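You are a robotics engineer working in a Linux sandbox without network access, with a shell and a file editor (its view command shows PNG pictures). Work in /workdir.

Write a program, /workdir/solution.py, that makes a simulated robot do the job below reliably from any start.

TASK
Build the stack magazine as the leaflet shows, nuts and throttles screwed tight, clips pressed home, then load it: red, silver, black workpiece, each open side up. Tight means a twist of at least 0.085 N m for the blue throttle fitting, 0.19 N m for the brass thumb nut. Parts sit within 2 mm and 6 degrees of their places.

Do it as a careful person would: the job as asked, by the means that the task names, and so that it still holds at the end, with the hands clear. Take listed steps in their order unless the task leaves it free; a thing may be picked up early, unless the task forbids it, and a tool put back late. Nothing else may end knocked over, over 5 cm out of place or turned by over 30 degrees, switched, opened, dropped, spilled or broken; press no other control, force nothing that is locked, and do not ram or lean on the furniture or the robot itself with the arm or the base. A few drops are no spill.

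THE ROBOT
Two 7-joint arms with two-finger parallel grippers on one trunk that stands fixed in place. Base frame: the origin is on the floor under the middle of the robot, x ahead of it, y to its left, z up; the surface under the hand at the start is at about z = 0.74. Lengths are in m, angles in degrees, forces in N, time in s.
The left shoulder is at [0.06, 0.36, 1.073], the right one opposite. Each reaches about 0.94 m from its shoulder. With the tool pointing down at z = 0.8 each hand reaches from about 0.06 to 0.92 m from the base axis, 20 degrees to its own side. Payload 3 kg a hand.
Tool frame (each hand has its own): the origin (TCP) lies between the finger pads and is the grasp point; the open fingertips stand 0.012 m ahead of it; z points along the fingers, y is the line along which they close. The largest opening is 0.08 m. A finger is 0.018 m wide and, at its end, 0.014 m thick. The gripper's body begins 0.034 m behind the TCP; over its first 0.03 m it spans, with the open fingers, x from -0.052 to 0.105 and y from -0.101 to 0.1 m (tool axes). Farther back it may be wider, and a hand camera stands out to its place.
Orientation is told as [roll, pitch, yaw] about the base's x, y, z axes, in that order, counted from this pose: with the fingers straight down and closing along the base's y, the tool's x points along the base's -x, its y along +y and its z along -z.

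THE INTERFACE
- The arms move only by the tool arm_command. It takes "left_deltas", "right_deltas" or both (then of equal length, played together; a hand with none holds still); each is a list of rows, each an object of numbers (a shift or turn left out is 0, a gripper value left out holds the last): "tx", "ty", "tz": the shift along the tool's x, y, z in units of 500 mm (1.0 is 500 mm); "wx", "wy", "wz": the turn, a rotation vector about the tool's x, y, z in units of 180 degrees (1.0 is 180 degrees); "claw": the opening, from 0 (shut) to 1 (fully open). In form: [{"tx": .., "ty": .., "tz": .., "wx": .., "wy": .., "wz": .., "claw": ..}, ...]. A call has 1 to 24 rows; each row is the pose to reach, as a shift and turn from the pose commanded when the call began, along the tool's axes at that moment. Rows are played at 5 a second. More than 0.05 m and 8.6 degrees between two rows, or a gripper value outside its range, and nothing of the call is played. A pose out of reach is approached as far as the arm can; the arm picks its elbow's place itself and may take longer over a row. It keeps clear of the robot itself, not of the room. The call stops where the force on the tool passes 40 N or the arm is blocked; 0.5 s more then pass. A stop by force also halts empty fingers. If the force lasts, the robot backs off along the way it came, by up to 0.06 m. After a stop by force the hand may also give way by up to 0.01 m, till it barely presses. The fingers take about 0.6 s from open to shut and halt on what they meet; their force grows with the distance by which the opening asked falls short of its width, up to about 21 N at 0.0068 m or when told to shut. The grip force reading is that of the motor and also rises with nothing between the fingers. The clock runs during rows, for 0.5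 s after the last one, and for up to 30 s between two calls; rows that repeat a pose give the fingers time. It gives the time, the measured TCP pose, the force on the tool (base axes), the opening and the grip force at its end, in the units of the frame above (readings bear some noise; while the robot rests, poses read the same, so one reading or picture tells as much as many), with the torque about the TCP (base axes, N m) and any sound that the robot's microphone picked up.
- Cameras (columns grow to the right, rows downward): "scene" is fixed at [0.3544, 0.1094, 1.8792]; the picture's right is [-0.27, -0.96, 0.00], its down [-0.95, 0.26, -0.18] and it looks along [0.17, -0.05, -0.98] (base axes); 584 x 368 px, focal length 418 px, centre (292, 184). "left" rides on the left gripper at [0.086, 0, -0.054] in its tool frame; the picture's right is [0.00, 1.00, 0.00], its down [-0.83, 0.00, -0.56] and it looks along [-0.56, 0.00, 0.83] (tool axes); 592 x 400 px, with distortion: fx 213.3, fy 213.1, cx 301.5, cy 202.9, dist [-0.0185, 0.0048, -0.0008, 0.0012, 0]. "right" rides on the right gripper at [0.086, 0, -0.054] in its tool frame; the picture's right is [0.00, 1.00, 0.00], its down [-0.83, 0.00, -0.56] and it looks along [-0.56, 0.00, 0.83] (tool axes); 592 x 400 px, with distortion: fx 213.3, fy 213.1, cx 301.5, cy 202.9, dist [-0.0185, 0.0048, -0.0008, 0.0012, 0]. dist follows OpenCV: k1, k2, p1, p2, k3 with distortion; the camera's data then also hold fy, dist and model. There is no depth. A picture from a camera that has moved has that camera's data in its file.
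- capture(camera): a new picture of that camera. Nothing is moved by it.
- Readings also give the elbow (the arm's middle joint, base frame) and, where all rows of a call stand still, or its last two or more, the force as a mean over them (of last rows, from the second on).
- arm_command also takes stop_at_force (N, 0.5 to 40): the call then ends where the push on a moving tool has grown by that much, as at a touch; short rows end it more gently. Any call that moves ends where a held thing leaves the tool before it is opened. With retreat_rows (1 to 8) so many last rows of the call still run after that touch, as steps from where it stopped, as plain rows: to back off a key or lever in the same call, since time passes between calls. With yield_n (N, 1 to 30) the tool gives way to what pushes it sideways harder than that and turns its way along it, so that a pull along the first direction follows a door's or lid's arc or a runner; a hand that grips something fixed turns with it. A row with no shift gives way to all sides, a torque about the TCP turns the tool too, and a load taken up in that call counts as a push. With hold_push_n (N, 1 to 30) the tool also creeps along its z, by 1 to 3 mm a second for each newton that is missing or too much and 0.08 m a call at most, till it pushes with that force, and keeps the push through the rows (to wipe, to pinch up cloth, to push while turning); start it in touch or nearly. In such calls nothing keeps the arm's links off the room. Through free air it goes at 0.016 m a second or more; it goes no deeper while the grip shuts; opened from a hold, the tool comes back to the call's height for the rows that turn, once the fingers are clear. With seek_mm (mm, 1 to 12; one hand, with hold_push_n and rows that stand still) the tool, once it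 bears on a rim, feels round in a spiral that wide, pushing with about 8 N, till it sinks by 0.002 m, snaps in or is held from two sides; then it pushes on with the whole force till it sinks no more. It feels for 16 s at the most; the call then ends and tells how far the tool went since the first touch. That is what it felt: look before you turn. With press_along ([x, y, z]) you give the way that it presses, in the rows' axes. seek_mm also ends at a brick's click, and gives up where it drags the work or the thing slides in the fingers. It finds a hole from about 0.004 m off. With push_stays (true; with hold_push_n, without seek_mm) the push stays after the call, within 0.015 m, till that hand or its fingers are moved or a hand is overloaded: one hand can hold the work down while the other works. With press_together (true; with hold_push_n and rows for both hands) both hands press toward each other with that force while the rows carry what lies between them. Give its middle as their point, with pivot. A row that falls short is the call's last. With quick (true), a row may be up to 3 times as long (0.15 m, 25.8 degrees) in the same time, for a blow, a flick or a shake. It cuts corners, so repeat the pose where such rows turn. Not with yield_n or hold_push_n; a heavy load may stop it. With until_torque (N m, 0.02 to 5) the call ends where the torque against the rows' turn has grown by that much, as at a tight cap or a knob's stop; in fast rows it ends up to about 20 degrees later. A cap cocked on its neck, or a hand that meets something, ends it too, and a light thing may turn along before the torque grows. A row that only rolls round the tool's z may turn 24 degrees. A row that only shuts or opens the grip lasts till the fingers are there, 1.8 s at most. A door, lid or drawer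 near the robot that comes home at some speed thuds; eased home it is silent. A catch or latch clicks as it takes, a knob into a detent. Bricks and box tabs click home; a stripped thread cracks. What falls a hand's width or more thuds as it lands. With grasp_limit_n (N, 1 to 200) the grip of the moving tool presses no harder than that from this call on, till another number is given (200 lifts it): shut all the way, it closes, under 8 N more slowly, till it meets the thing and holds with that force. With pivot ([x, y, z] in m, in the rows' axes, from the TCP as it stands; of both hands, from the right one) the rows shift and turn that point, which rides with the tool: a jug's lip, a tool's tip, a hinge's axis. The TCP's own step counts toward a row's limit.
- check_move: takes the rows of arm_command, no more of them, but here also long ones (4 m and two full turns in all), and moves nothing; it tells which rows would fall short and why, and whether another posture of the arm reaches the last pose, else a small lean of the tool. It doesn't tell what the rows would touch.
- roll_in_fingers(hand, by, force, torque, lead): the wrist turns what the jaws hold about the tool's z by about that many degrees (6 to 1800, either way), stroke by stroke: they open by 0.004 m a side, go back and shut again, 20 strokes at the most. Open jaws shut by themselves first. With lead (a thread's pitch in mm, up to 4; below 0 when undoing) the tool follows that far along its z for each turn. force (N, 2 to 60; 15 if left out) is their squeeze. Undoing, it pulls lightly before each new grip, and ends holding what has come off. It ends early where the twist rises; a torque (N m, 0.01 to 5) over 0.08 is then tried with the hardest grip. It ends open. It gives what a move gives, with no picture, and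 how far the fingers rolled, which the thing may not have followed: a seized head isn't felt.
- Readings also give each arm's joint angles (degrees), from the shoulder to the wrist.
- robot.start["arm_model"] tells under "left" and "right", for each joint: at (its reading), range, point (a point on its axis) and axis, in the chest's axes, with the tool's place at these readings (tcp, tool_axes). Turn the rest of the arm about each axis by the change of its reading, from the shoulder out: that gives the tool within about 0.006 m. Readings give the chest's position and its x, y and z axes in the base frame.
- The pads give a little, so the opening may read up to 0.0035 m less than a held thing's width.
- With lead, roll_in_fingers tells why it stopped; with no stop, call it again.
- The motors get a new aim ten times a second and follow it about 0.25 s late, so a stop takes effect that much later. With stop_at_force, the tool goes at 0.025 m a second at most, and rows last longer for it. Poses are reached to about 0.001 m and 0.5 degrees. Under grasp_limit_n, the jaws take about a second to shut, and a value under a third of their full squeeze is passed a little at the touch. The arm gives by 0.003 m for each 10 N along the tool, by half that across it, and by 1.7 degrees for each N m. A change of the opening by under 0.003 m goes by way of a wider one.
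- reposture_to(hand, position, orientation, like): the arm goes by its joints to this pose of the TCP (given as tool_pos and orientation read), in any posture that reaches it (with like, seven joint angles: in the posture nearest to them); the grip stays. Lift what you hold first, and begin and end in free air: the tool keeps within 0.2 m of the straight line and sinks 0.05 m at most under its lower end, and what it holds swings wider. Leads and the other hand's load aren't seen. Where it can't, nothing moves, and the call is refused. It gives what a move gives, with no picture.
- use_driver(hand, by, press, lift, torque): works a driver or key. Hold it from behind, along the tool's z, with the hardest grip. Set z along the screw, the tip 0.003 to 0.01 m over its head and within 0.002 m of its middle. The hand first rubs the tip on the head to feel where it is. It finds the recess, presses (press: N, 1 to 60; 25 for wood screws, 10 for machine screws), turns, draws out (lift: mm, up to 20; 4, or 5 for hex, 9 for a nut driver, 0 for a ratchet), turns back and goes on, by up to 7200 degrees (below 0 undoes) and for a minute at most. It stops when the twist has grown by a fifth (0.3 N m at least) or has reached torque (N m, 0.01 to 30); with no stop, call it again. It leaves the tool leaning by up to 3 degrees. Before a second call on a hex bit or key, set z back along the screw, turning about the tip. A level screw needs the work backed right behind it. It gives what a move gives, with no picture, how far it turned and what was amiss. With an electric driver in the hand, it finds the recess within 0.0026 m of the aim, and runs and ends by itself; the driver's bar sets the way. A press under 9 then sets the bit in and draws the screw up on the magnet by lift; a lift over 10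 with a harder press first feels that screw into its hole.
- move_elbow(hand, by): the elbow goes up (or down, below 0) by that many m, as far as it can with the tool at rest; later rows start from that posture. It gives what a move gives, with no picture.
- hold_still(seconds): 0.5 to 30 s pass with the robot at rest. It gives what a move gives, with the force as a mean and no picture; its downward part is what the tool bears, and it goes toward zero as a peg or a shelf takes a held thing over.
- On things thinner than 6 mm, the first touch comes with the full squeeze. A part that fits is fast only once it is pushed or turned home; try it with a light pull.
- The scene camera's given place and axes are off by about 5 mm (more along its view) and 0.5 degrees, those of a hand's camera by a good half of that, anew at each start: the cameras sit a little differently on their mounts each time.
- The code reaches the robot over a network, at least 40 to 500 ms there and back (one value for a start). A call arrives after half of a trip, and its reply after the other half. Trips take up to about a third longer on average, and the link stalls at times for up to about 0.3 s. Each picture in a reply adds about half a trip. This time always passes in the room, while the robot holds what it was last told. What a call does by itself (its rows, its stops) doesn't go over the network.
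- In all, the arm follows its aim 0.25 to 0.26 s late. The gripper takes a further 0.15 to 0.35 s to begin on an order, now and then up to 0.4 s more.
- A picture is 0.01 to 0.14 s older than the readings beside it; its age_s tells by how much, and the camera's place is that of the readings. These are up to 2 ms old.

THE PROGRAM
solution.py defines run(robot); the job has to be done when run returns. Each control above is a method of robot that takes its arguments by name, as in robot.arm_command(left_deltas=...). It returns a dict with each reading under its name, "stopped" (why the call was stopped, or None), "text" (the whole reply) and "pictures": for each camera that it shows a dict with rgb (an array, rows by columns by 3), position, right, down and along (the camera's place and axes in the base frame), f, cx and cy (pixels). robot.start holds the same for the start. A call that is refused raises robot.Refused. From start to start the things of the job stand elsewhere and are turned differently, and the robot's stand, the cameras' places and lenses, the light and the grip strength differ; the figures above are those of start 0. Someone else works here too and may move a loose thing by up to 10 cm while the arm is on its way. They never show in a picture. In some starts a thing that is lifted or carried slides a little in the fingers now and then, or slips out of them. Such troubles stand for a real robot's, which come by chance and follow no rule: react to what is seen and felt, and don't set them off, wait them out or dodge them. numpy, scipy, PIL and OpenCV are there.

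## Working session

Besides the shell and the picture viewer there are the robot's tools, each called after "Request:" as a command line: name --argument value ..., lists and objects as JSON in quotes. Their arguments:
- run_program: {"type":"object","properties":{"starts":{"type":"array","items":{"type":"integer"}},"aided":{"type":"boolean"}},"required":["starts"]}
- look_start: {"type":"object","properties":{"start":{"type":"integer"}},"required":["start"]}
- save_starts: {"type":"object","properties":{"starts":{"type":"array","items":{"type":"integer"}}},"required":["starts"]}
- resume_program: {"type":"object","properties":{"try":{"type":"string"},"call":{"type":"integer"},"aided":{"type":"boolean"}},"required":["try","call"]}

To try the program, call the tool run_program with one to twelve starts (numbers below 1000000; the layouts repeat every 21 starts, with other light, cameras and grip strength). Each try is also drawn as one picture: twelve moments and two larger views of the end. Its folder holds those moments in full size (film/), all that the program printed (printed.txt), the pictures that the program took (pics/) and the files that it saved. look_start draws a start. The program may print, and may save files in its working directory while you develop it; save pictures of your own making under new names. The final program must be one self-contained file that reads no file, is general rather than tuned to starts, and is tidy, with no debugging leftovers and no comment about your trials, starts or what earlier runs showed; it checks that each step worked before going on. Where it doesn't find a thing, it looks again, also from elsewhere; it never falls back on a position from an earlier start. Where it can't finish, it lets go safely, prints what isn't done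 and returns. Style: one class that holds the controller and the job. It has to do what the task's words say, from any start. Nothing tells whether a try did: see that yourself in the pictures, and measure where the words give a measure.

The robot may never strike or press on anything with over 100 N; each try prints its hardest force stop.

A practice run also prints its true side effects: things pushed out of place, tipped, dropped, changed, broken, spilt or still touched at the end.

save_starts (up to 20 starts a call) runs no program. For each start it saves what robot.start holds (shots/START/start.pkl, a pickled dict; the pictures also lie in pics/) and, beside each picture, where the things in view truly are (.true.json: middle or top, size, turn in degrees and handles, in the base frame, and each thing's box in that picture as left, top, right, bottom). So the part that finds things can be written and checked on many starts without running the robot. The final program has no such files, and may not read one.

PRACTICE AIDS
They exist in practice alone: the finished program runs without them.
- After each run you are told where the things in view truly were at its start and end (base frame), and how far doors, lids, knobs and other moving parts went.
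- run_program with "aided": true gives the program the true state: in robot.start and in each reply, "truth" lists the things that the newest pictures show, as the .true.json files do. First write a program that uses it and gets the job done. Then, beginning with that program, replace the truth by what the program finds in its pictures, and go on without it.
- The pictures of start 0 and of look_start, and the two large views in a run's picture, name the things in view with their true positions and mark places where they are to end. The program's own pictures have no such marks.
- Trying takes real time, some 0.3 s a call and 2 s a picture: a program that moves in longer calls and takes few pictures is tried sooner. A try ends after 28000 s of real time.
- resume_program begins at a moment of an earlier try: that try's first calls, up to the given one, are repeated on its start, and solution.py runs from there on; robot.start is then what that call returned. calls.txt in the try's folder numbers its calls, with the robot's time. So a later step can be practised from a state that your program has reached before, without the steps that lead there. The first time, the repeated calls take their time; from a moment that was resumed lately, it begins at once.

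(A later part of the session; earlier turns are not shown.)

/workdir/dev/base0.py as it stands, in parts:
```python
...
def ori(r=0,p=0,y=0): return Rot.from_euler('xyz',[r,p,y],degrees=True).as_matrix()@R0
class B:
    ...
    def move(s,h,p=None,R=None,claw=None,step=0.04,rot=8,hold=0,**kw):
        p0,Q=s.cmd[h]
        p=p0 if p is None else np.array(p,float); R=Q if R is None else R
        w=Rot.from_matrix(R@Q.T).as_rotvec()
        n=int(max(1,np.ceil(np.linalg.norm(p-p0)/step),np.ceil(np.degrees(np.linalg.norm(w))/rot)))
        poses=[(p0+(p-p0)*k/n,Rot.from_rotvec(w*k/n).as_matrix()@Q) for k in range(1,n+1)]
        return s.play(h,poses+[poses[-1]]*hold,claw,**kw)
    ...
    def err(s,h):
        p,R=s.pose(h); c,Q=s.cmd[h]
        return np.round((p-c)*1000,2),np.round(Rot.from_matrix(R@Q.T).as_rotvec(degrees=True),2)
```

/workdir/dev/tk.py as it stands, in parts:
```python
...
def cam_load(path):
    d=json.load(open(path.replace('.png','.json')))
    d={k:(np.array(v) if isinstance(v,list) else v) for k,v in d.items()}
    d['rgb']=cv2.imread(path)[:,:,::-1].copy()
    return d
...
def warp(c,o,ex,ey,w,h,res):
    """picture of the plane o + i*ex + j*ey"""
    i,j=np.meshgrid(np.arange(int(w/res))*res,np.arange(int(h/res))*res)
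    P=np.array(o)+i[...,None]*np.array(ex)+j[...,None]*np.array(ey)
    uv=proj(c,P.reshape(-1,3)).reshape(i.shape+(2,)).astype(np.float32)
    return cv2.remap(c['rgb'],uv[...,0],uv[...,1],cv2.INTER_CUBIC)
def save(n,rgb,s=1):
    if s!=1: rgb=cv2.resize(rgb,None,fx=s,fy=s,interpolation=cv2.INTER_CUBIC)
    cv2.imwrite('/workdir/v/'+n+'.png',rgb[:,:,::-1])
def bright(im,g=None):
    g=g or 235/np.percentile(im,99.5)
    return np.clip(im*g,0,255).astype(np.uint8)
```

View /workdir/v/l0.png

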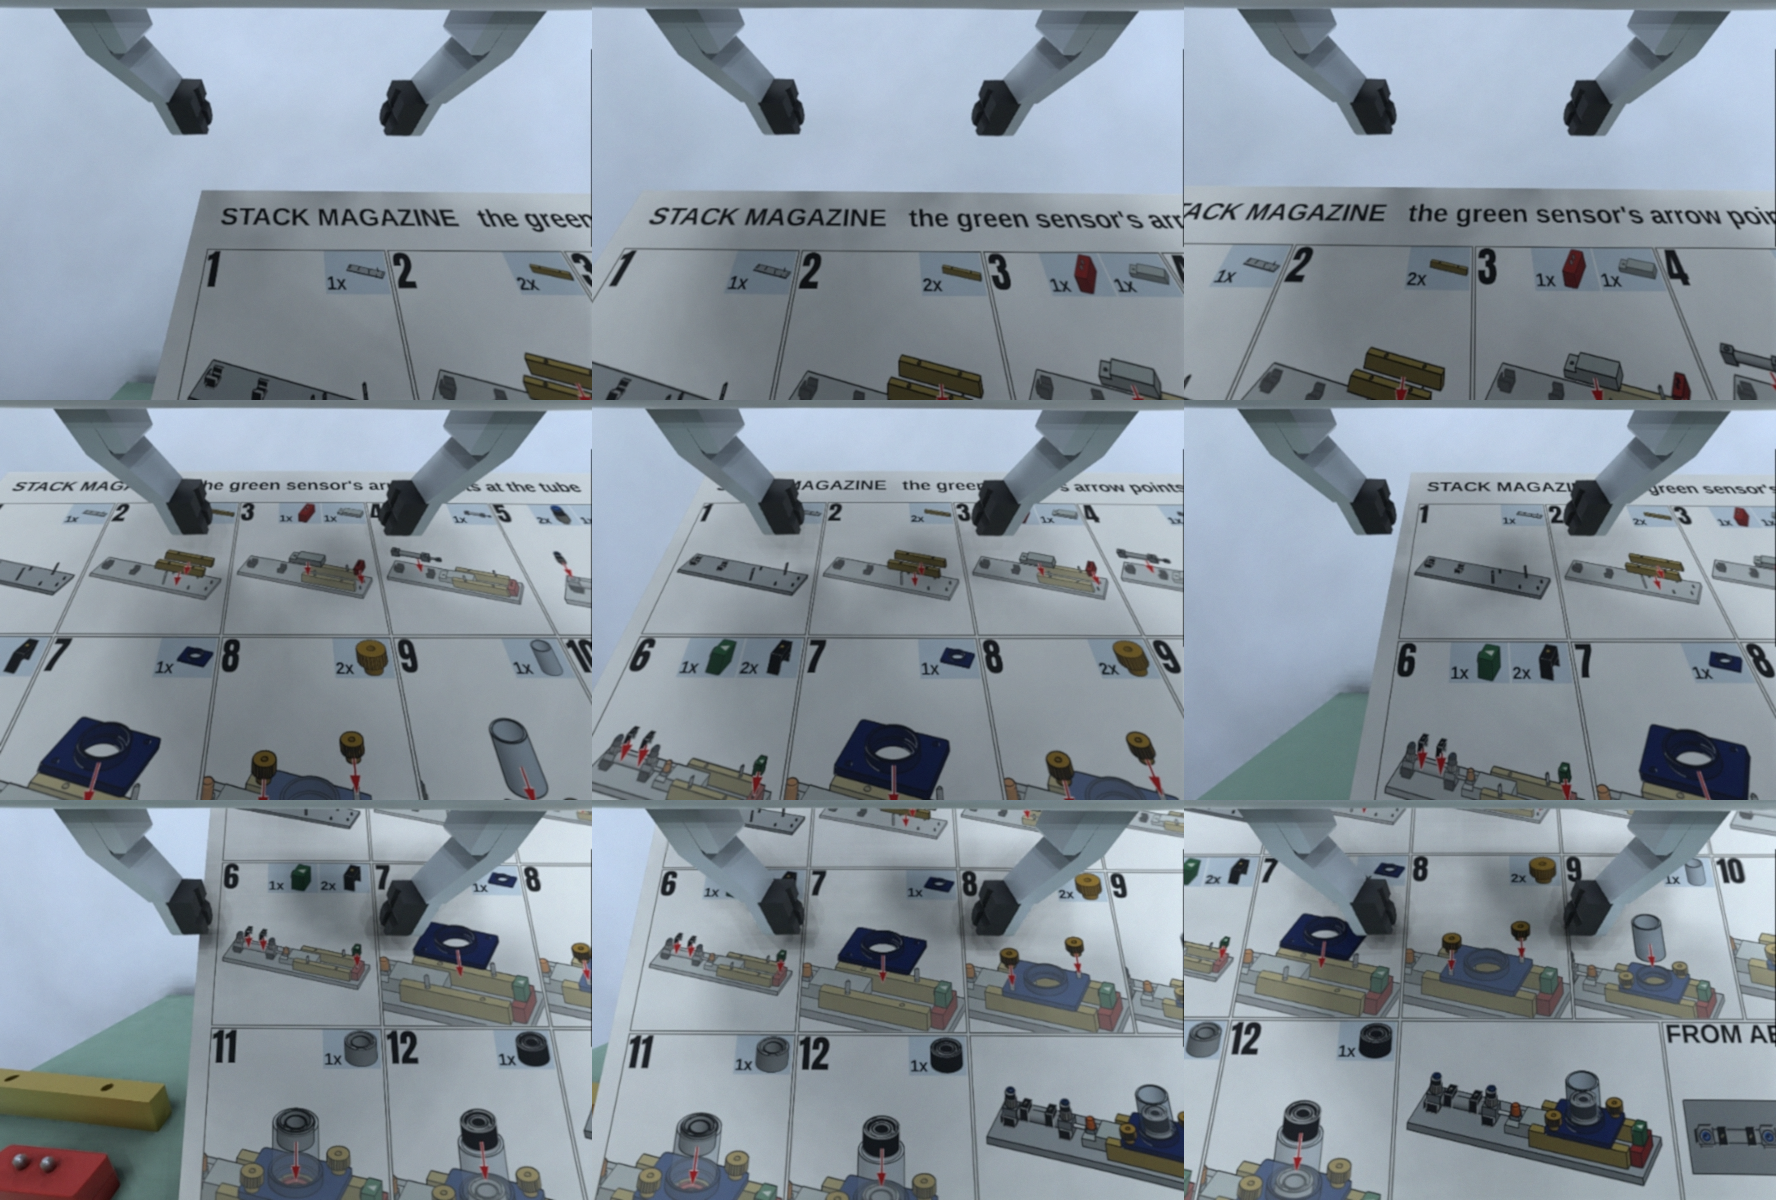

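View /workdir/v/l1.png

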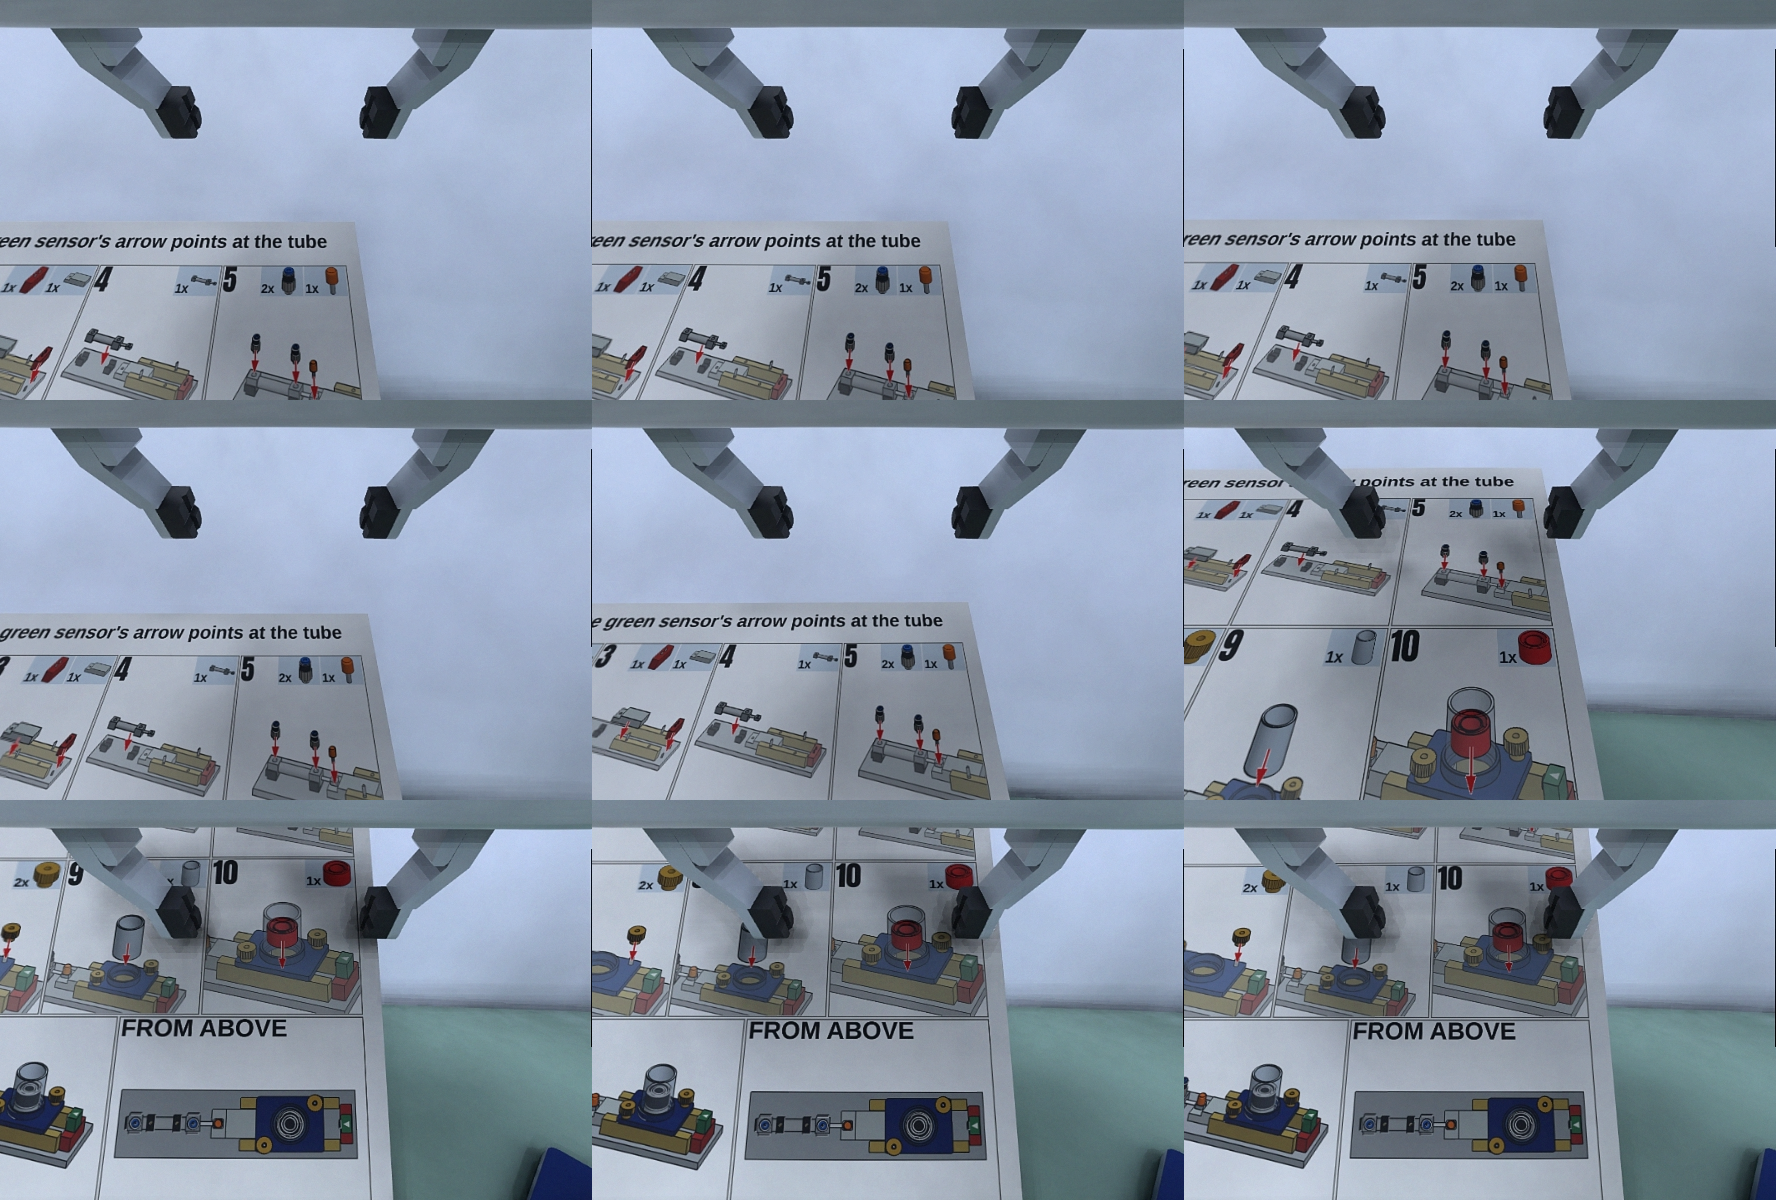

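```bash
cd /workdir/dev; python3 - <<'E'
from tk import *
o=np.array([0.822,0.297,0.747]); e=np.array([0.860,-0.118,0.747])-o; e/=np.linalg.norm(e)
f=np.cross([0,0,1],e); t=np.radians(58); up=f*np.cos(t)+np.array([0,0,np.sin(t)]); n=np.cross(e,up)
P='../runs/003_start0/pics/'
def W(fn,u0,v1,w,h,res=0.0001): return bright(warp(cam_load(P+fn+'.png'),o+e*u0+up*v1,e,-up,w,h,res))
a=W('043_right',0.25,0.075,0.17,0.06); b=W('023_left',0.15,0.075,0.17,0.07)
save('a',np.vstack([a,b]))
a=W('011_left',0.085,0.255,0.17,0.055); b=W('038_right',0.245,0.255,0.17,0.055); c=W('016_left',0.0,0.165,0.17,0.055)
save('b',np.vstack([a,b,c]))
E
```

```text
(no output)
```

View /workdir/v/a.png

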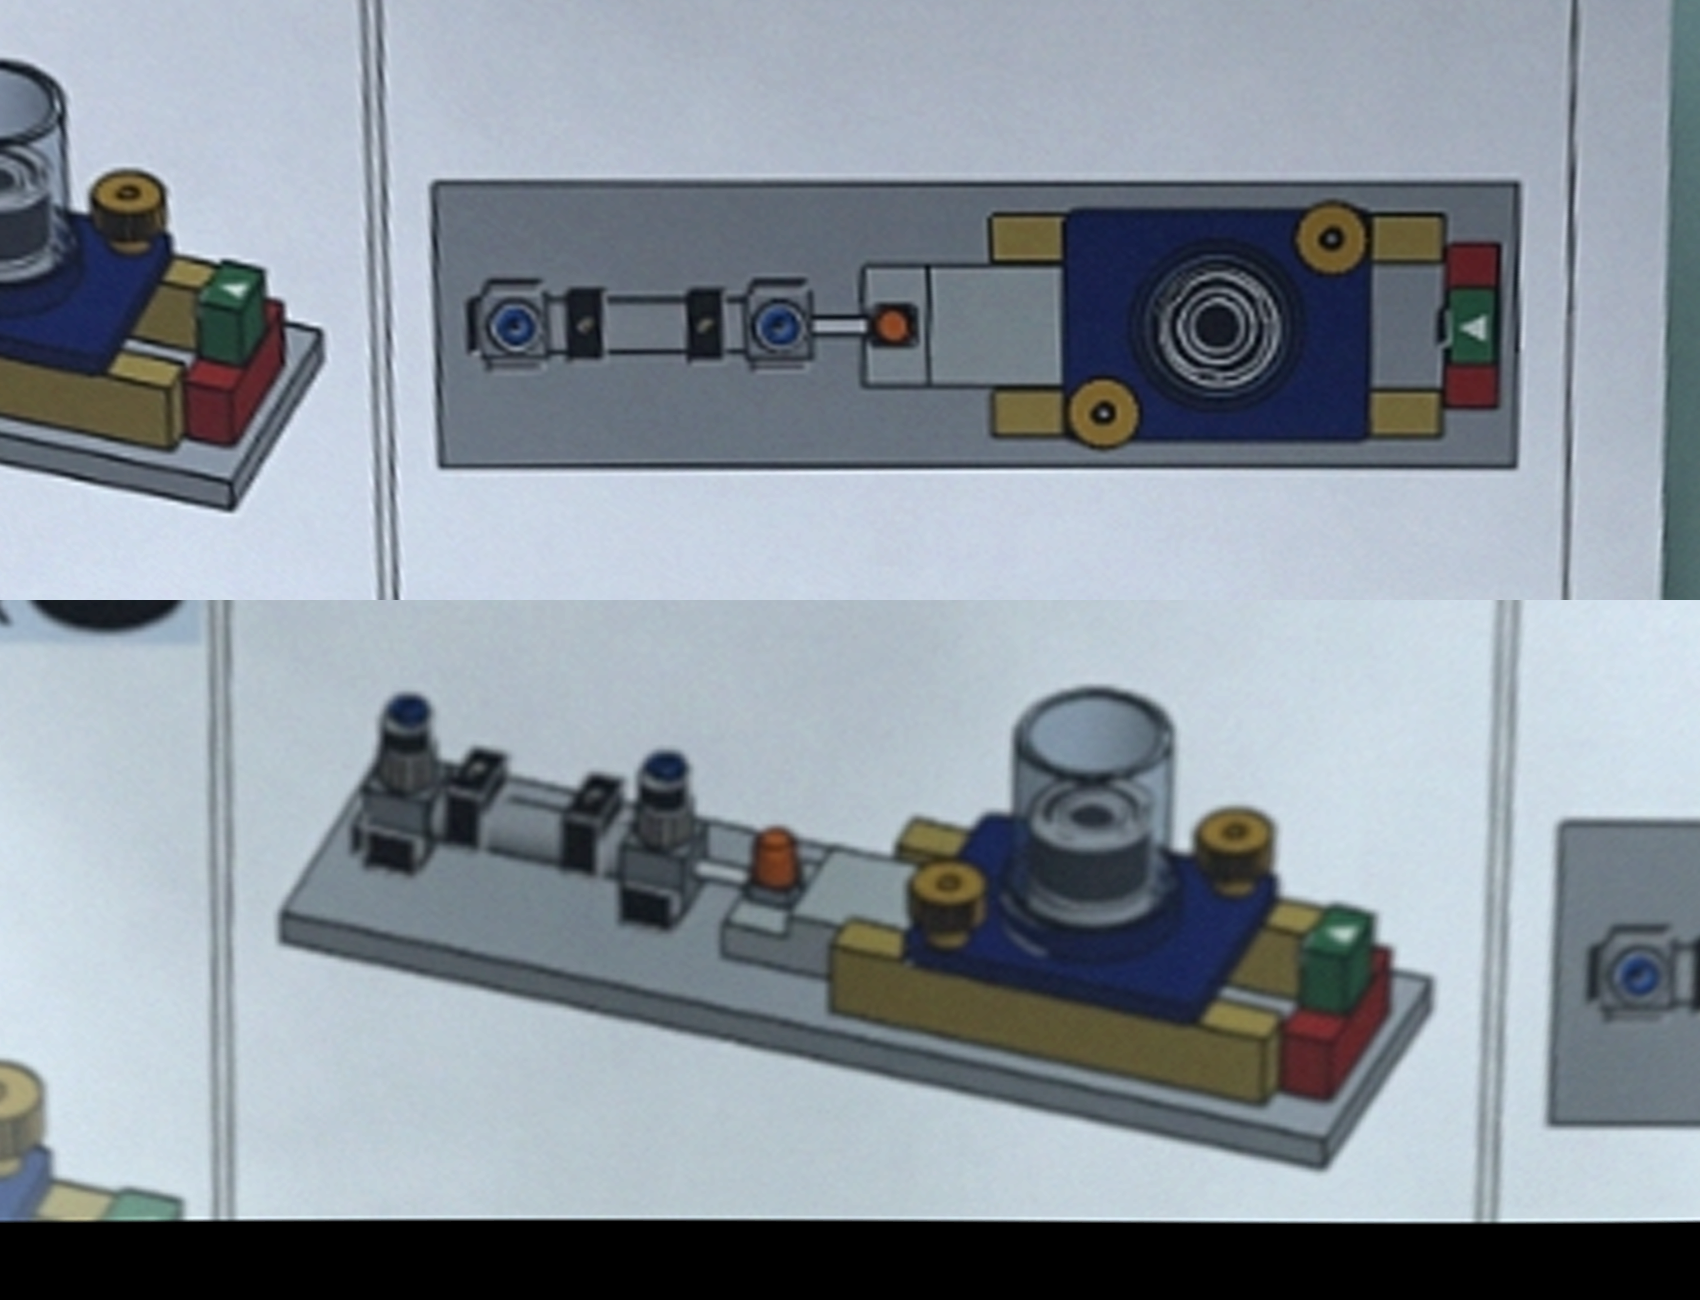

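View /workdir/v/b.png

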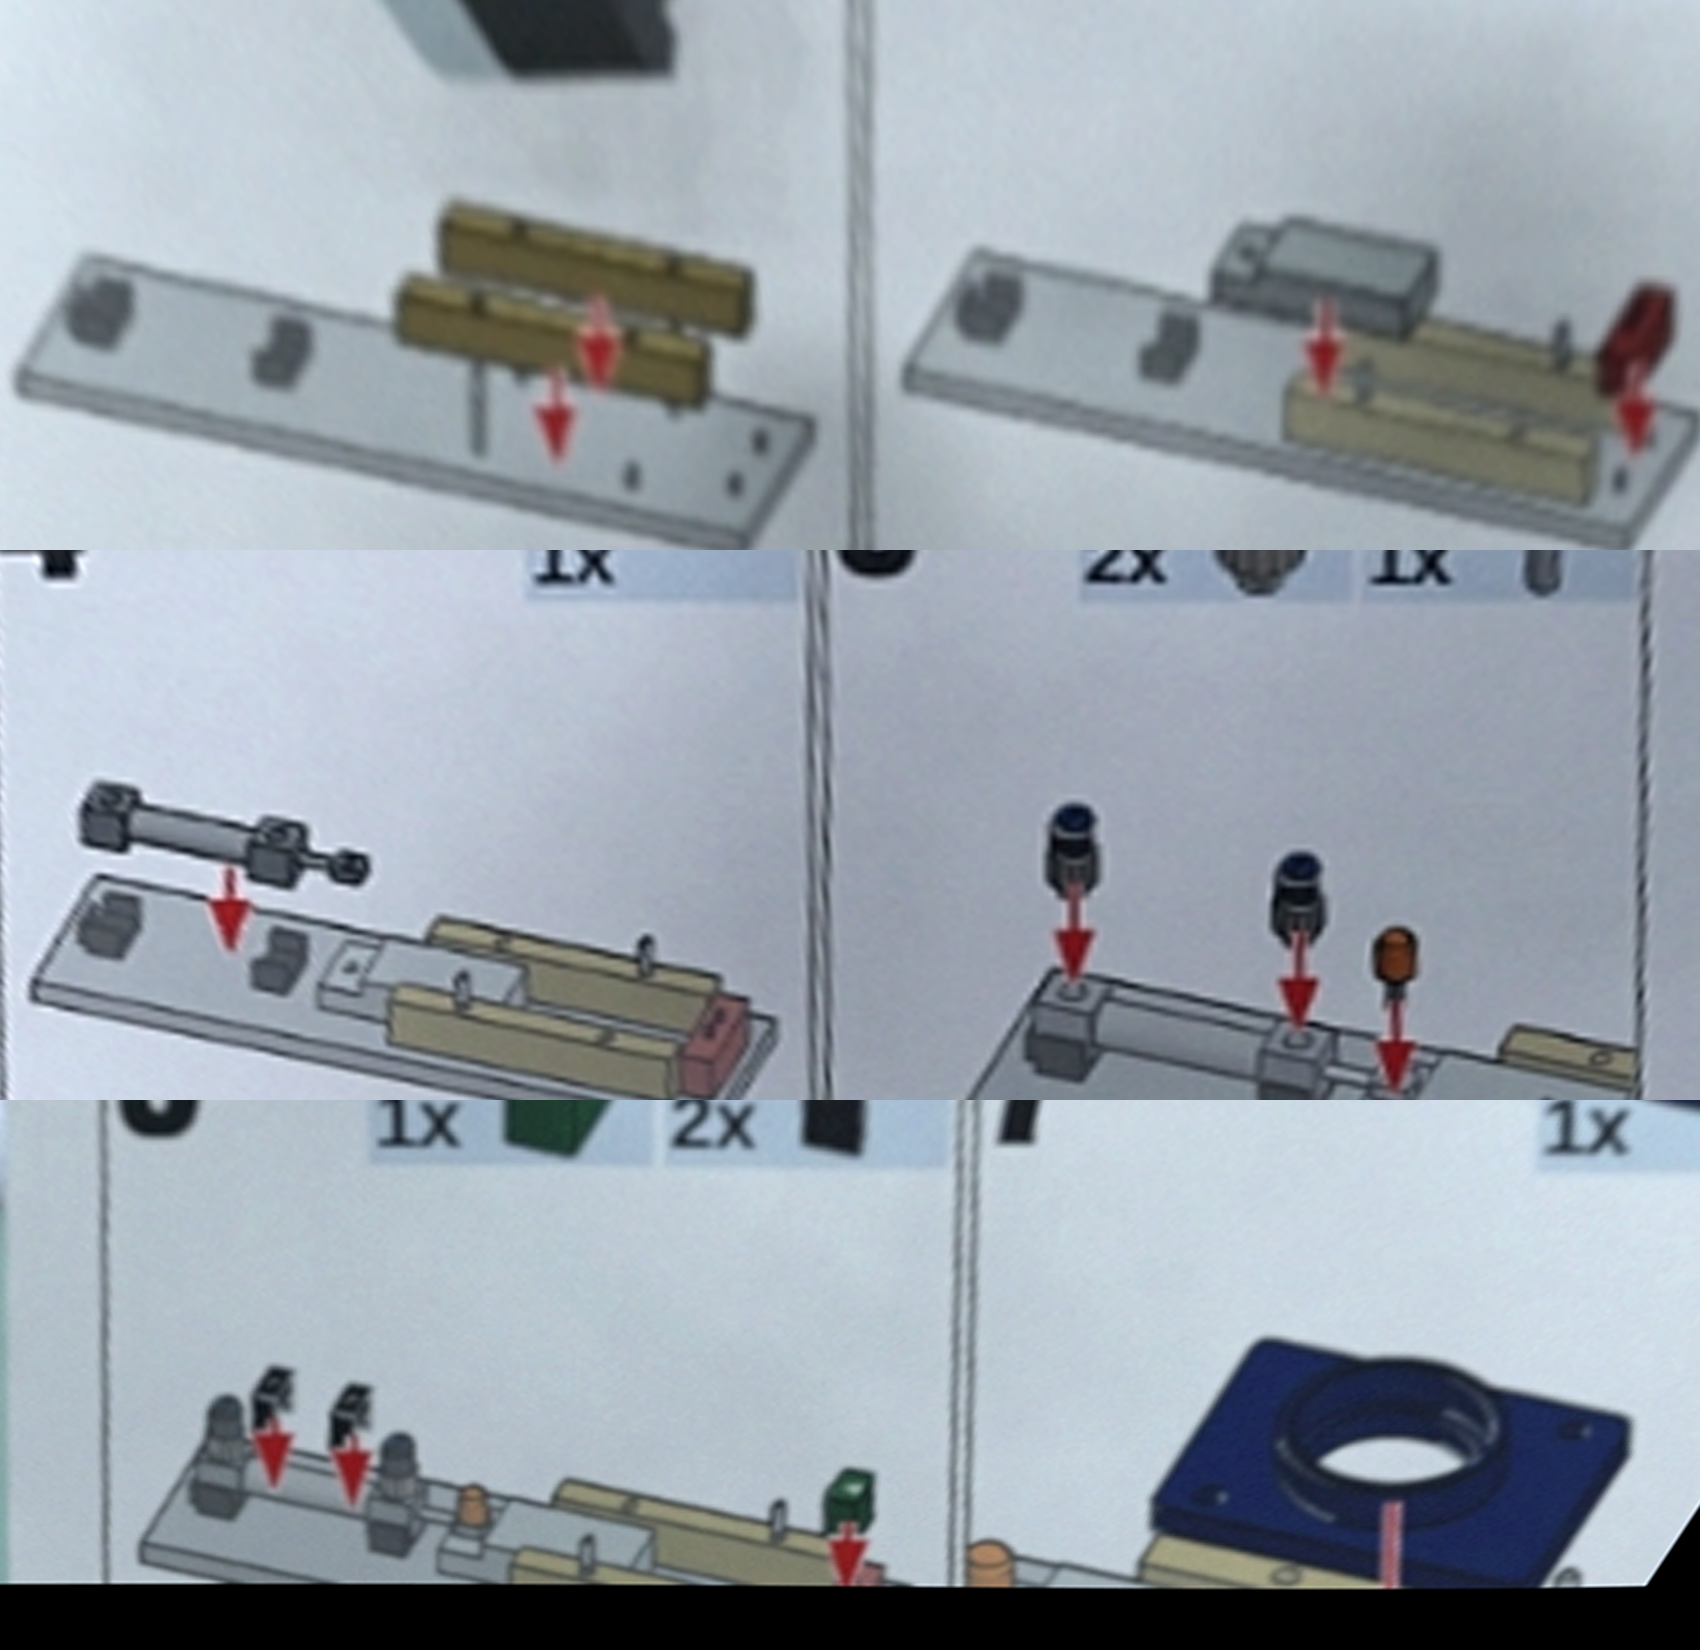

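```bash
cd /workdir/dev; python3 - <<'E'
from tk import *
import collections
A=collections.defaultdict(list)
T={}
for i in range(20):
    th=[]
    for c in ('scene','left','right'):
        for x in json.load(open(f'../shots/{i}/pics/000_{c}.true.json'))['things']:
            if not any(y['name']==x['name'] and y['centre']==x['centre'] for y in th): th.append(x)
    T[i]=th
    for x in th: A[x['name']].append(x['centre'][:2]+[x['yaw'],x['tilt'],i]+x['size']+x['foot_top_z'])
pickle.dump(T,open('truth.pkl','wb'))
np.set_printoptions(precision=3,suppress=True,linewidth=200)
for k,v in A.items():
    v=np.array(v); dl=np.hypot(v[:,0]-.06,v[:,1]-.36); dr=np.hypot(v[:,0]-.06,v[:,1]+.36)
    print(k,len(v),'x',v[:,0].min(),v[:,0].max(),'y',v[:,1].min(),v[:,1].max(),'tilt',v[:,3].max(),'reach',np.sort(np.minimum(dl,dr))[-6:],v[0,5:], v[:,5:].std(0).max().round(4))
print(np.array(A['feeder base plate'])[:,:5])
v=np.array(A['gold guide rail']); dl=np.hypot(v[:,0]-.06,v[:,1]-.36); print(np.c_[v[:,:5],dl][dl>0.77])
print(np.array(A['push cylinder'])[:,:5].T)
print(np.array(A['black reed switch'])[:,:5].T)
E
```

```text
feeder base plate 20 x 0.5 0.788 y -0.075 0.146 tilt 0.0 reach [0.761 0.765 0.767 0.782 0.792 0.804] [0.36  0.096 0.061 0.74  0.801] 0.0
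gold guide rail 40 x 0.439 0.942 y 0.197 0.51 tilt 0.0 reach [0.855 0.859 0.864 0.875 0.882 0.886] [0.15  0.016 0.027 0.74  0.767] 0.0
white pusher 20 x 0.443 0.913 y 0.118 0.548 tilt 0.0 reach [0.642 0.65  0.711 0.806 0.846 0.855] [0.096 0.041 0.022 0.74  0.762] 0.0
orange link pin 20 x 0.388 0.861 y -0.382 0.301 tilt 0.0 reach [0.652 0.661 0.667 0.708 0.73  0.839] [0.014 0.014 0.032 0.74  0.772] 0.0
red end stop 20 x 0.302 0.839 y -0.069 0.399 tilt 0.0 reach [0.649 0.657 0.685 0.701 0.737 0.779] [0.018 0.056 0.031 0.74  0.771] 0.0
blue tube bridge 20 x 0.569 0.941 y -0.395 -0.128 tilt 0.0 reach [0.792 0.794 0.798 0.821 0.836 0.883] [0.102 0.078 0.02  0.74  0.76 ] 0.0
clear magazine tube 20 x 0.429 0.838 y -0.422 -0.069 tilt 0.0 reach [0.639 0.659 0.663 0.673 0.774 0.778] [0.05 0.05 0.07 0.74 0.81] 0.0
red workpiece 20 x 0.471 0.933 y -0.5 0.164 tilt 0.0 reach [0.662 0.712 0.81  0.834 0.843 0.874] [0.04  0.04  0.025 0.74  0.765] 0.0
silver workpiece 20 x 0.323 0.814 y -0.365 0.05 tilt 0.0 reach [0.644 0.653 0.679 0.71  0.74  0.755] [0.04  0.04  0.025 0.74  0.765] 0.0
black workpiece 20 x 0.379 0.746 y -0.399 0.006 tilt 0.0 reach [0.574 0.58  0.584 0.609 0.673 0.686] [0.04  0.04  0.025 0.74  0.765] 0.0
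push cylinder 20 x 0.359 0.716 y 0.094 0.423 tilt 0.0 reach [0.556 0.564 0.585 0.623 0.63  0.658] [0.145 0.022 0.022 0.74  0.762] 0.0
blue throttle fitting 40 x 0.295 0.867 y -0.219 0.349 tilt 0.0 reach [0.699 0.744 0.781 0.8   0.834 0.838] [0.018 0.018 0.035 0.74  0.775] 0.0
black reed switch 40 x 0.342 0.606 y -0.202 0.112 tilt 0.0 reach [0.611 0.611 0.611 0.612 0.636 0.636] [0.012 0.024 0.023 0.761 0.784] 0.0
[[  0.7     0.075 -90.      0.      0.   ]
 [  0.67    0.041 -91.      0.      1.   ]
 [  0.7    -0.075 -90.      0.      2.   ]
 [  0.788  -0.019 -83.      0.      3.   ]
 [  0.768  -0.006 -90.      0.      4.   ]
 [  0.707   0.034 -89.      0.      5.   ]
 [  0.742  -0.023 -83.      0.      6.   ]
 [  0.5    -0.025 -90.      0.      7.   ]
 [  0.73    0.    -89.      0.      8.   ]
 [  0.7    -0.025 -90.      0.      9.   ]
 [  0.588   0.037  93.      0.     10.   ]
 [  0.541   0.146 -93.      0.     11.   ]
 [  0.747   0.085 -91.      0.     12.   ]
 [  0.723   0.045 -85.      0.     13.   ]
 [  0.713  -0.02  -97.      0.     14.   ]
 [  0.746  -0.021 -91.      0.     15.   ]
 [  0.74   -0.049 -91.      0.     16.   ]
 [  0.75   -0.025 -90.      0.     17.   ]
 [  0.719  -0.066 -90.      0.     18.   ]
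 [  0.756  -0.003 -91.      0.     19.   ]]
[[  0.886   0.417  89.      0.      0.      0.828]
 [  0.883   0.305 -11.      0.      1.      0.825]
 [  0.931   0.197  21.      0.      2.      0.886]
 [  0.89    0.321  -2.      0.      3.      0.831]
 [  0.893   0.284 -86.      0.      4.      0.836]
 [  0.923   0.315 163.      0.      5.      0.864]
 [  0.856   0.306 -26.      0.      9.      0.798]
 [  0.889   0.39  180.      0.     12.      0.83 ]
 [  0.885   0.379  16.      0.     13.      0.825]
 [  0.91    0.271 130.      0.     14.      0.855]
 [  0.856   0.313  92.      0.     15.      0.797]
 [  0.91    0.235 174.      0.     16.      0.859]
 [  0.855   0.278 -88.      0.     17.      0.799]
 [  0.928   0.252 107.      0.     18.      0.875]
 [  0.942   0.332 106.      0.     19.      0.882]]
[[   0.555    0.561    0.536    0.526    0.523    0.618    0.61     0.372    0.682    0.518    0.394    0.359    0.601    0.716    0.559    0.606    0.589    0.663    0.566    0.643]
 [   0.32     0.34     0.221    0.094    0.113    0.276    0.336    0.292    0.4      0.327    0.283    0.423    0.366    0.314    0.209    0.257    0.248    0.178    0.187    0.313]
 [ -97.     -93.     -87.     -83.     -86.     -97.     177.      96.       6.     -47.     -75.     151.     -90.     174.     -80.     110.     -38.     -90.    -137.     131.   ]
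 [   0.       0.       0.       0.       0.       0.       0.       0.       0.       0.       0.       0.       0.       0.       0.       0.       0.       0.       0.       0.   ]
 [   0.       1.       2.       3.       4.       5.       6.       7.       8.       9.      10.      11.      12.      13.      14.      15.      16.      17.      18.      19.   ]]
[[   0.543    0.542    0.485    0.487    0.559    0.559    0.595    0.595    0.589    0.589    0.527    0.527    0.533    0.535    0.345    0.345    0.603    0.605    0.578    0.57     0.408
     0.41     0.342    0.343    0.603    0.606    0.545    0.545    0.533    0.537    0.545    0.545    0.58     0.579    0.595    0.595    0.518    0.526    0.595    0.595]
 [   0.022   -0.024    0.      -0.046   -0.124   -0.17    -0.067   -0.113   -0.072   -0.118    0.005   -0.041   -0.062   -0.108   -0.067   -0.113   -0.079   -0.125   -0.036   -0.081   -0.024
    -0.07     0.112    0.066    0.079    0.033   -0.017   -0.063   -0.059   -0.105   -0.067   -0.113   -0.125   -0.171   -0.067   -0.113   -0.157   -0.202   -0.017   -0.063]
 [ -91.     -91.     -88.     -88.     -90.     -90.     -90.     -90.     -90.     -90.     -90.     -90.     -88.     -88.     -90.     -90.     -88.     -88.    -100.    -100.     -88.
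   -88.     -89.     -89.     -87.     -87.     -90.     -90.     -86.     -86.     -90.     -90.     -91.     -91.     -90.     -90.     -81.     -81.     -90.     -90.   ]
 [   0.       0.       0.       0.       0.       0.       0.       0.       0.       0.       0.       0.       0.       0.       0.       0.       0.       0.       0.       0.       0.
     0.       0.       0.       0.       0.       0.       0.       0.       0.       0.       0.       0.       0.       0.       0.       0.       0.       0.       0.   ]
 [   0.       0.       1.       1.       2.       2.       3.       3.       4.       4.       5.       5.       6.       6.       7.       7.       8.       8.       9.       9.      10.
    10.      11.      11.      12.      12.      13.      13.      14.      14.      15.      15.      16.      16.      17.      17.      18.      18.      19.      19.   ]]
```

```bash
cd /workdir; cat >> dev/base0.py <<'E'
CAM=np.array([0.086,0,-0.054])
def stretch(h,p,R):
    S=np.array([0.06,0.36 if h=='left' else -0.36,1.073]); z=R[:,2]
    d=p-0.207*z-S; a=d@z; r=np.linalg.norm(d-a*z)
    return np.hypot(a,r-0.088)
LOG=[]
def shot(b,h,tag):
    r=b.r.capture(camera=h); b.last={**b.last,**r}
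    LOG.append(dict(tag=tag,hand=h,pic=r['pictures'][h],pos=b.last[h+'_tool_pos'],ori=b.last[h+'_orientation'],q=b.last[h+'_joint angles'],cmd=b.cmd[h],gap=b.last[h+'_finger_gap'],keys=list(r.keys())))
    return r['pictures'][h]
def dump(): pickle.dump(LOG,open('log.pkl','wb'))
E
cat dev/base0.py > solution.py; cat >> solution.py <<'E'
def run(robot):
    b=B(robot)
    def view(h,tag,P,yaws,z=0.795,pit=0,ahead=0.055):
        for y in yaws:
            R=ori(0,pit,y); f=np.array([np.cos(np.radians(y)),np.sin(np.radians(y)),0])
            c=np.array([P[0],P[1],0])-f*ahead
            p=c-R@CAM; p[2]=z
            if stretch(h,p,R)>0.705: print('skip',tag,y); continue
            if p[0]>0.80 and -0.2<p[1]<0.38: print('skip2',tag,y); continue
            c0=b.cmd[h][0]
            if c0[2]<0.84: b.move(h,[c0[0],c0[1],0.84])
            b.move(h,[p[0],p[1],max(z,0.84)],R); b.move(h,p,R,hold=3)
            e1=b.err(h); shot(b,h,tag); print(tag,y,*e1,*b.err(h))
    b.move('right',[0.5,-0.4,1.05])
    L='left'
    view(L,'rail',(0.74,0.362),(0,-60,60))
    view(L,'pusher',(0.678,0.366),(60,0,-75,))
    view(L,'stop',(0.839,0.37),(0,),ahead=0.11)
    view(L,'stop',(0.839,0.37),(0,),ahead=0.09,pit=-25)
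    view(L,'sensor',(0.606,0.382),(-80,0,80))
    view(L,'cyl',(0.555,0.32),(80,0,-80))
    view(L,'cyl',(0.555,0.29),(0,),ahead=0.08,pit=-25,z=0.81)
    view(L,'pin',(0.505,0.301),(-70,0,70))
    view(L,'clips',(0.70,0.19),(70,0,-70),z=0.81)
    view(L,'clips',(0.70,0.19),(-85,),z=0.82,ahead=0.11,pit=-20)
    view(L,'fit',(0.623,0.08),(-50,0,50),z=0.82)
    b.move(L,b.cmd[L][0]+[0,0,0.1]); b.move(L,[0.5,0.4,1.0],ori())
    L='right'
    view(L,'reed',(0.543,0.0),(-70,0,70),z=0.825)
    view(L,'studs',(0.70,-0.04),(70,0,-60),z=0.83)
    view(L,'tube',(0.595,-0.113),(-60,0,60),z=0.83)
    view(L,'nut',(0.50,-0.16),(60,0,-60),z=0.80)
    view(L,'red',(0.526,-0.235),(-60,0,60))
    view(L,'silver',(0.713,-0.173),(60,0,-60),z=0.80)
    view(L,'bridge',(0.843,-0.229),(0,),ahead=0.10)
    view(L,'bridge',(0.843,-0.229),(-30,20),ahead=0.08,pit=-25,z=0.81)
    view(L,'fit2',(0.789,-0.08),(20,),ahead=0.11,pit=-25,z=0.83)
    b.move(L,b.cmd[L][0]+[-0.1,0,0.1])
    dump()
E
```

```text
(no output)
```

Request:
run_program --starts '[0]'

```text
start 0: the program ran to its end; ended at 218 s after 182 calls; force stops 0; side effects: none; picture: runs/004_start0/film.png
truly, at the start (base frame, m): feeder base plate middle [0.7, 0.075, 0.771], turned -90.0 degrees; gold guide rail middle [0.74, 0.362, 0.753], turned -90.0 degrees; gold guide rail middle [0.886, 0.417, 0.753], turned 89.0 degrees; white pusher middle [0.678, 0.366, 0.751], turned -77.0 degrees; orange link pin middle [0.505, 0.301, 0.756], turned -92.0 degrees; red end stop middle [0.839, 0.37, 0.756], turned -179.0 degrees; blue tube bridge middle [0.843, -0.229, 0.75], turned 39.0 degrees; clear magazine tube middle [0.595, -0.113, 0.775], turned 138.0 degrees; red workpiece middle [0.526, -0.235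, 0.752], turned 150.0 degrees; silver workpiece middle [0.713, -0.173, 0.752], turned 11.0 degrees; black workpiece middle [0.603, -0.253, 0.752], turned -51.0 degrees; push cylinder middle [0.555, 0.32, 0.751], turned -97.0 degrees; blue throttle fitting middle [0.789, -0.08, 0.757], turned 171.0 degrees; blue throttle fitting middle [0.623, 0.08, 0.757], turned 8.0 degrees; black reed switch middle [0.543, 0.022, 0.772], turned -91.0 degrees; black reed switch middle [0.542, -0.024, 0.772], turned -91.0 degrees
truly, at the end (base frame, m): feeder base plate middle [0.7, 0.075, 0.771], turned -90.0 degrees; gold guide rail middle [0.74, 0.362, 0.753], turned -90.0 degrees; gold guide rail middle [0.886, 0.417, 0.753], turned 89.0 degrees; white pusher middle [0.678, 0.366, 0.751], turned -77.0 degrees; orange link pin middle [0.505, 0.301, 0.756], turned -92.0 degrees; red end stop middle [0.839, 0.37, 0.756], turned -179.0 degrees; blue tube bridge middle [0.843, -0.229, 0.75], turned 39.0 degrees; clear magazine tube middle [0.595, -0.113, 0.775], turned 138.0 degrees; silver workpiece middle [0.713, -0.173, 0.752], turned 11.0 degrees; push cylinder middle [0.555, 0.32, 0.751], turned -97.0 degrees; blue throttle fitting middle [0.789, -0.08, 0.757], turned 171.0 degrees; blue throttle fitting middle [0.623, 0.08, 0.757], turned 8.0 degrees; black reed switch middle [0.543, 0.022, 0.772], turned -91.0 degrees; black reed switch middle [0.542, -0.024, 0.772], turned -91.0 degrees; green light sensor middle [0.591, 0.45, 0.752], turned 12.0 degrees; brass thumb nut middle [0.605, 0.01, 0.751], turned -24.0 degrees
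 [-0.2 -0.1 -0.1]
pin 70 [-0.5  -0.03  0.1 ] [-0.16 -0.15 -0.1 ] [-0.5  -0.03  0.1 ] [-0.16 -0.15 -0.1 ]
clips 70 [1.7  2.47 1.7 ] [-0.16 -0.15 -0.1 ] [1.7  2.47 1.7 ] [-0.16 -0.15 -0.1 ]
clips 0 [-0.6  0.4 -0.5] [0.3 0.1 0.3] [-0.6  0.4 -0.5] [0.3 0.1 0.3]
clips -70 [-0.2   1.53  0.7 ] [-0.13  0.06 -0.  ] [-0.2   1.53  0.7 ] [-0.13  0.06 -0.  ]
clips -85 [0.83 0.22 0.4 ] [ 0.1   0.01 -0.  ] [0.83 0.22 0.4 ] [ 0.1   0.01 -0.  ]
fit -50 [ 0.27 -0.85  1.  ] [-0.09 -0.21  0.1 ] [ 0.27 -0.85  1.  ] [-0.09 -0.21  0.1 ]
fit 0 [ 0.9 -0.7  1. ] [-0.2  0.1  0. ] [ 0.9 -0.7  1. ] [-0.2  0.1  0. ]
fit 50 [-0.53 -1.55  1.  ] [-0.05 -0.22 -0.3 ] [-0.53 -1.55  1.  ] [-0.05 -0.22 -0.3 ]
reed -70 [1.   1.03 0.5 ] [ 0.03  0.22 -0.1 ] [1.   1.03 0.5 ] [ 0.03  0.22 -0.1 ]
reed 0 [-0.9  1.4  0.8] [-0.2  0.2 -0.1] [-0.9  1.4  0.8] [-0.2  0.2 -0.1]
reed 70 [-0.8  -0.63  0.5 ] [-0.07 -0.19  0.1 ] [-0.8  -0.63  0.5 ] [-0.07 -0.19  0.1 ]
studs 70 [ 0.8  -2.13  0.6 ] [-0.07 -0.19  0.1 ] [ 0.8  -2.13  0.6 ] [-0.07 -0.19  0.1 ]
studs 0 [-0.2 -0.5  0.6] [-0.2  0.1  0.1] [-0.2 -0.5  0.6] [-0.2  0.1  0.1]
studs -60 [-1.1  -0.35  1.4 ] [ 0.27 -0.07  0.2 ] [-1.1  -0.35  1.4 ] [ 0.27 -0.07  0.2 ]
tube -60 [-0.2   0.75 -1.1 ] [ 0.27 -0.07  0.2 ] [-0.2   0.75 -1.1 ] [ 0.27 -0.07  0.2 ]
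tube 0 [-0.3  0.7  0.4] [-0.2  0.1 -0.1] [-0.3  0.7  0.4] [-0.2  0.1 -0.1]
tube 60 [0.3  1.25 0.  ] [-0.12  0.19 -0.1 ] [0.3  1.25 0.  ] [-0.12  0.19 -0.1 ]
nut 60 [-1.6  -2.35  0.5 ] [-0.12  0.19 -0.1 ] [-1.6  -2.35  0.5 ] [-0.12  0.19 -0.1 ]
nut 0 [-0.8 -1.9  1. ] [-0.1 -0.1  0.2] [-0.8 -1.9  1. ] [-0.1 -0.1  0.2]
nut -60 [-0.6   0.65 -0.1 ] [ 0.1  -0.17 -0.  ] [-0.6   0.65 -0.1 ] [ 0.1  -0.17 -0.  ]
red -60 [-1.4   0.05  0.8 ] [ 0.05 -0.09  0.  ] [-1.4   0.05  0.8 ] [ 0.05 -0.09  0.  ]
red 0 [-1.2 -0.4 -0.3] [-0.2  0.1 -0.2] [-1.2 -0.4 -0.3] [-0.2  0.1 -0.2]
red 60 [-2.3   1.45 -2.9 ] [-0.17  0.1   0.  ] [-2.3   1.45 -2.9 ] [-0.17  0.1   0.  ]
silver 60 [-1.6  -0.45 -1.6 ] [-0.17  0.1   0.  ] [-1.6  -0.45 -1.6 ] [-0.17  0.1   0.  ]
silver 0 [-1.4  2.4 -1. ] [ 0.1 -0.1  0.1] [-1.4  2.4 -1. ] [ 0.1 -0.1  0.1]
silver -60 [-1.1   0.25 -0.6 ] [ 0.  0. -0.] [-1.1   0.25 -0.6 ] [ 0.  0. -0.]
bridge 0 [-1.   1.7 -0.3] [-0.1  0.1  0. ] [-1.   1.7 -0.3] [-0.1  0.1  0. ]
bridge -30 [ 0.12 -0.12 -1.9 ] [-0.05 -0.09  0.1 ] [ 0.12 -0.12 -1.9 ] [-0.05 -0.09  0.1 ]
bridge 20 [-0.61 -0.    1.2 ] [0.05 0.12 0.04] [-0.61 -0.    1.2 ] [0.05 0.12 0.04]
fit2 20 [0.28 0.36 1.6 ] [0.05 0.12 0.04] [0.28 0.36 1.6 ] [0.05 0.12 0.04]
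```

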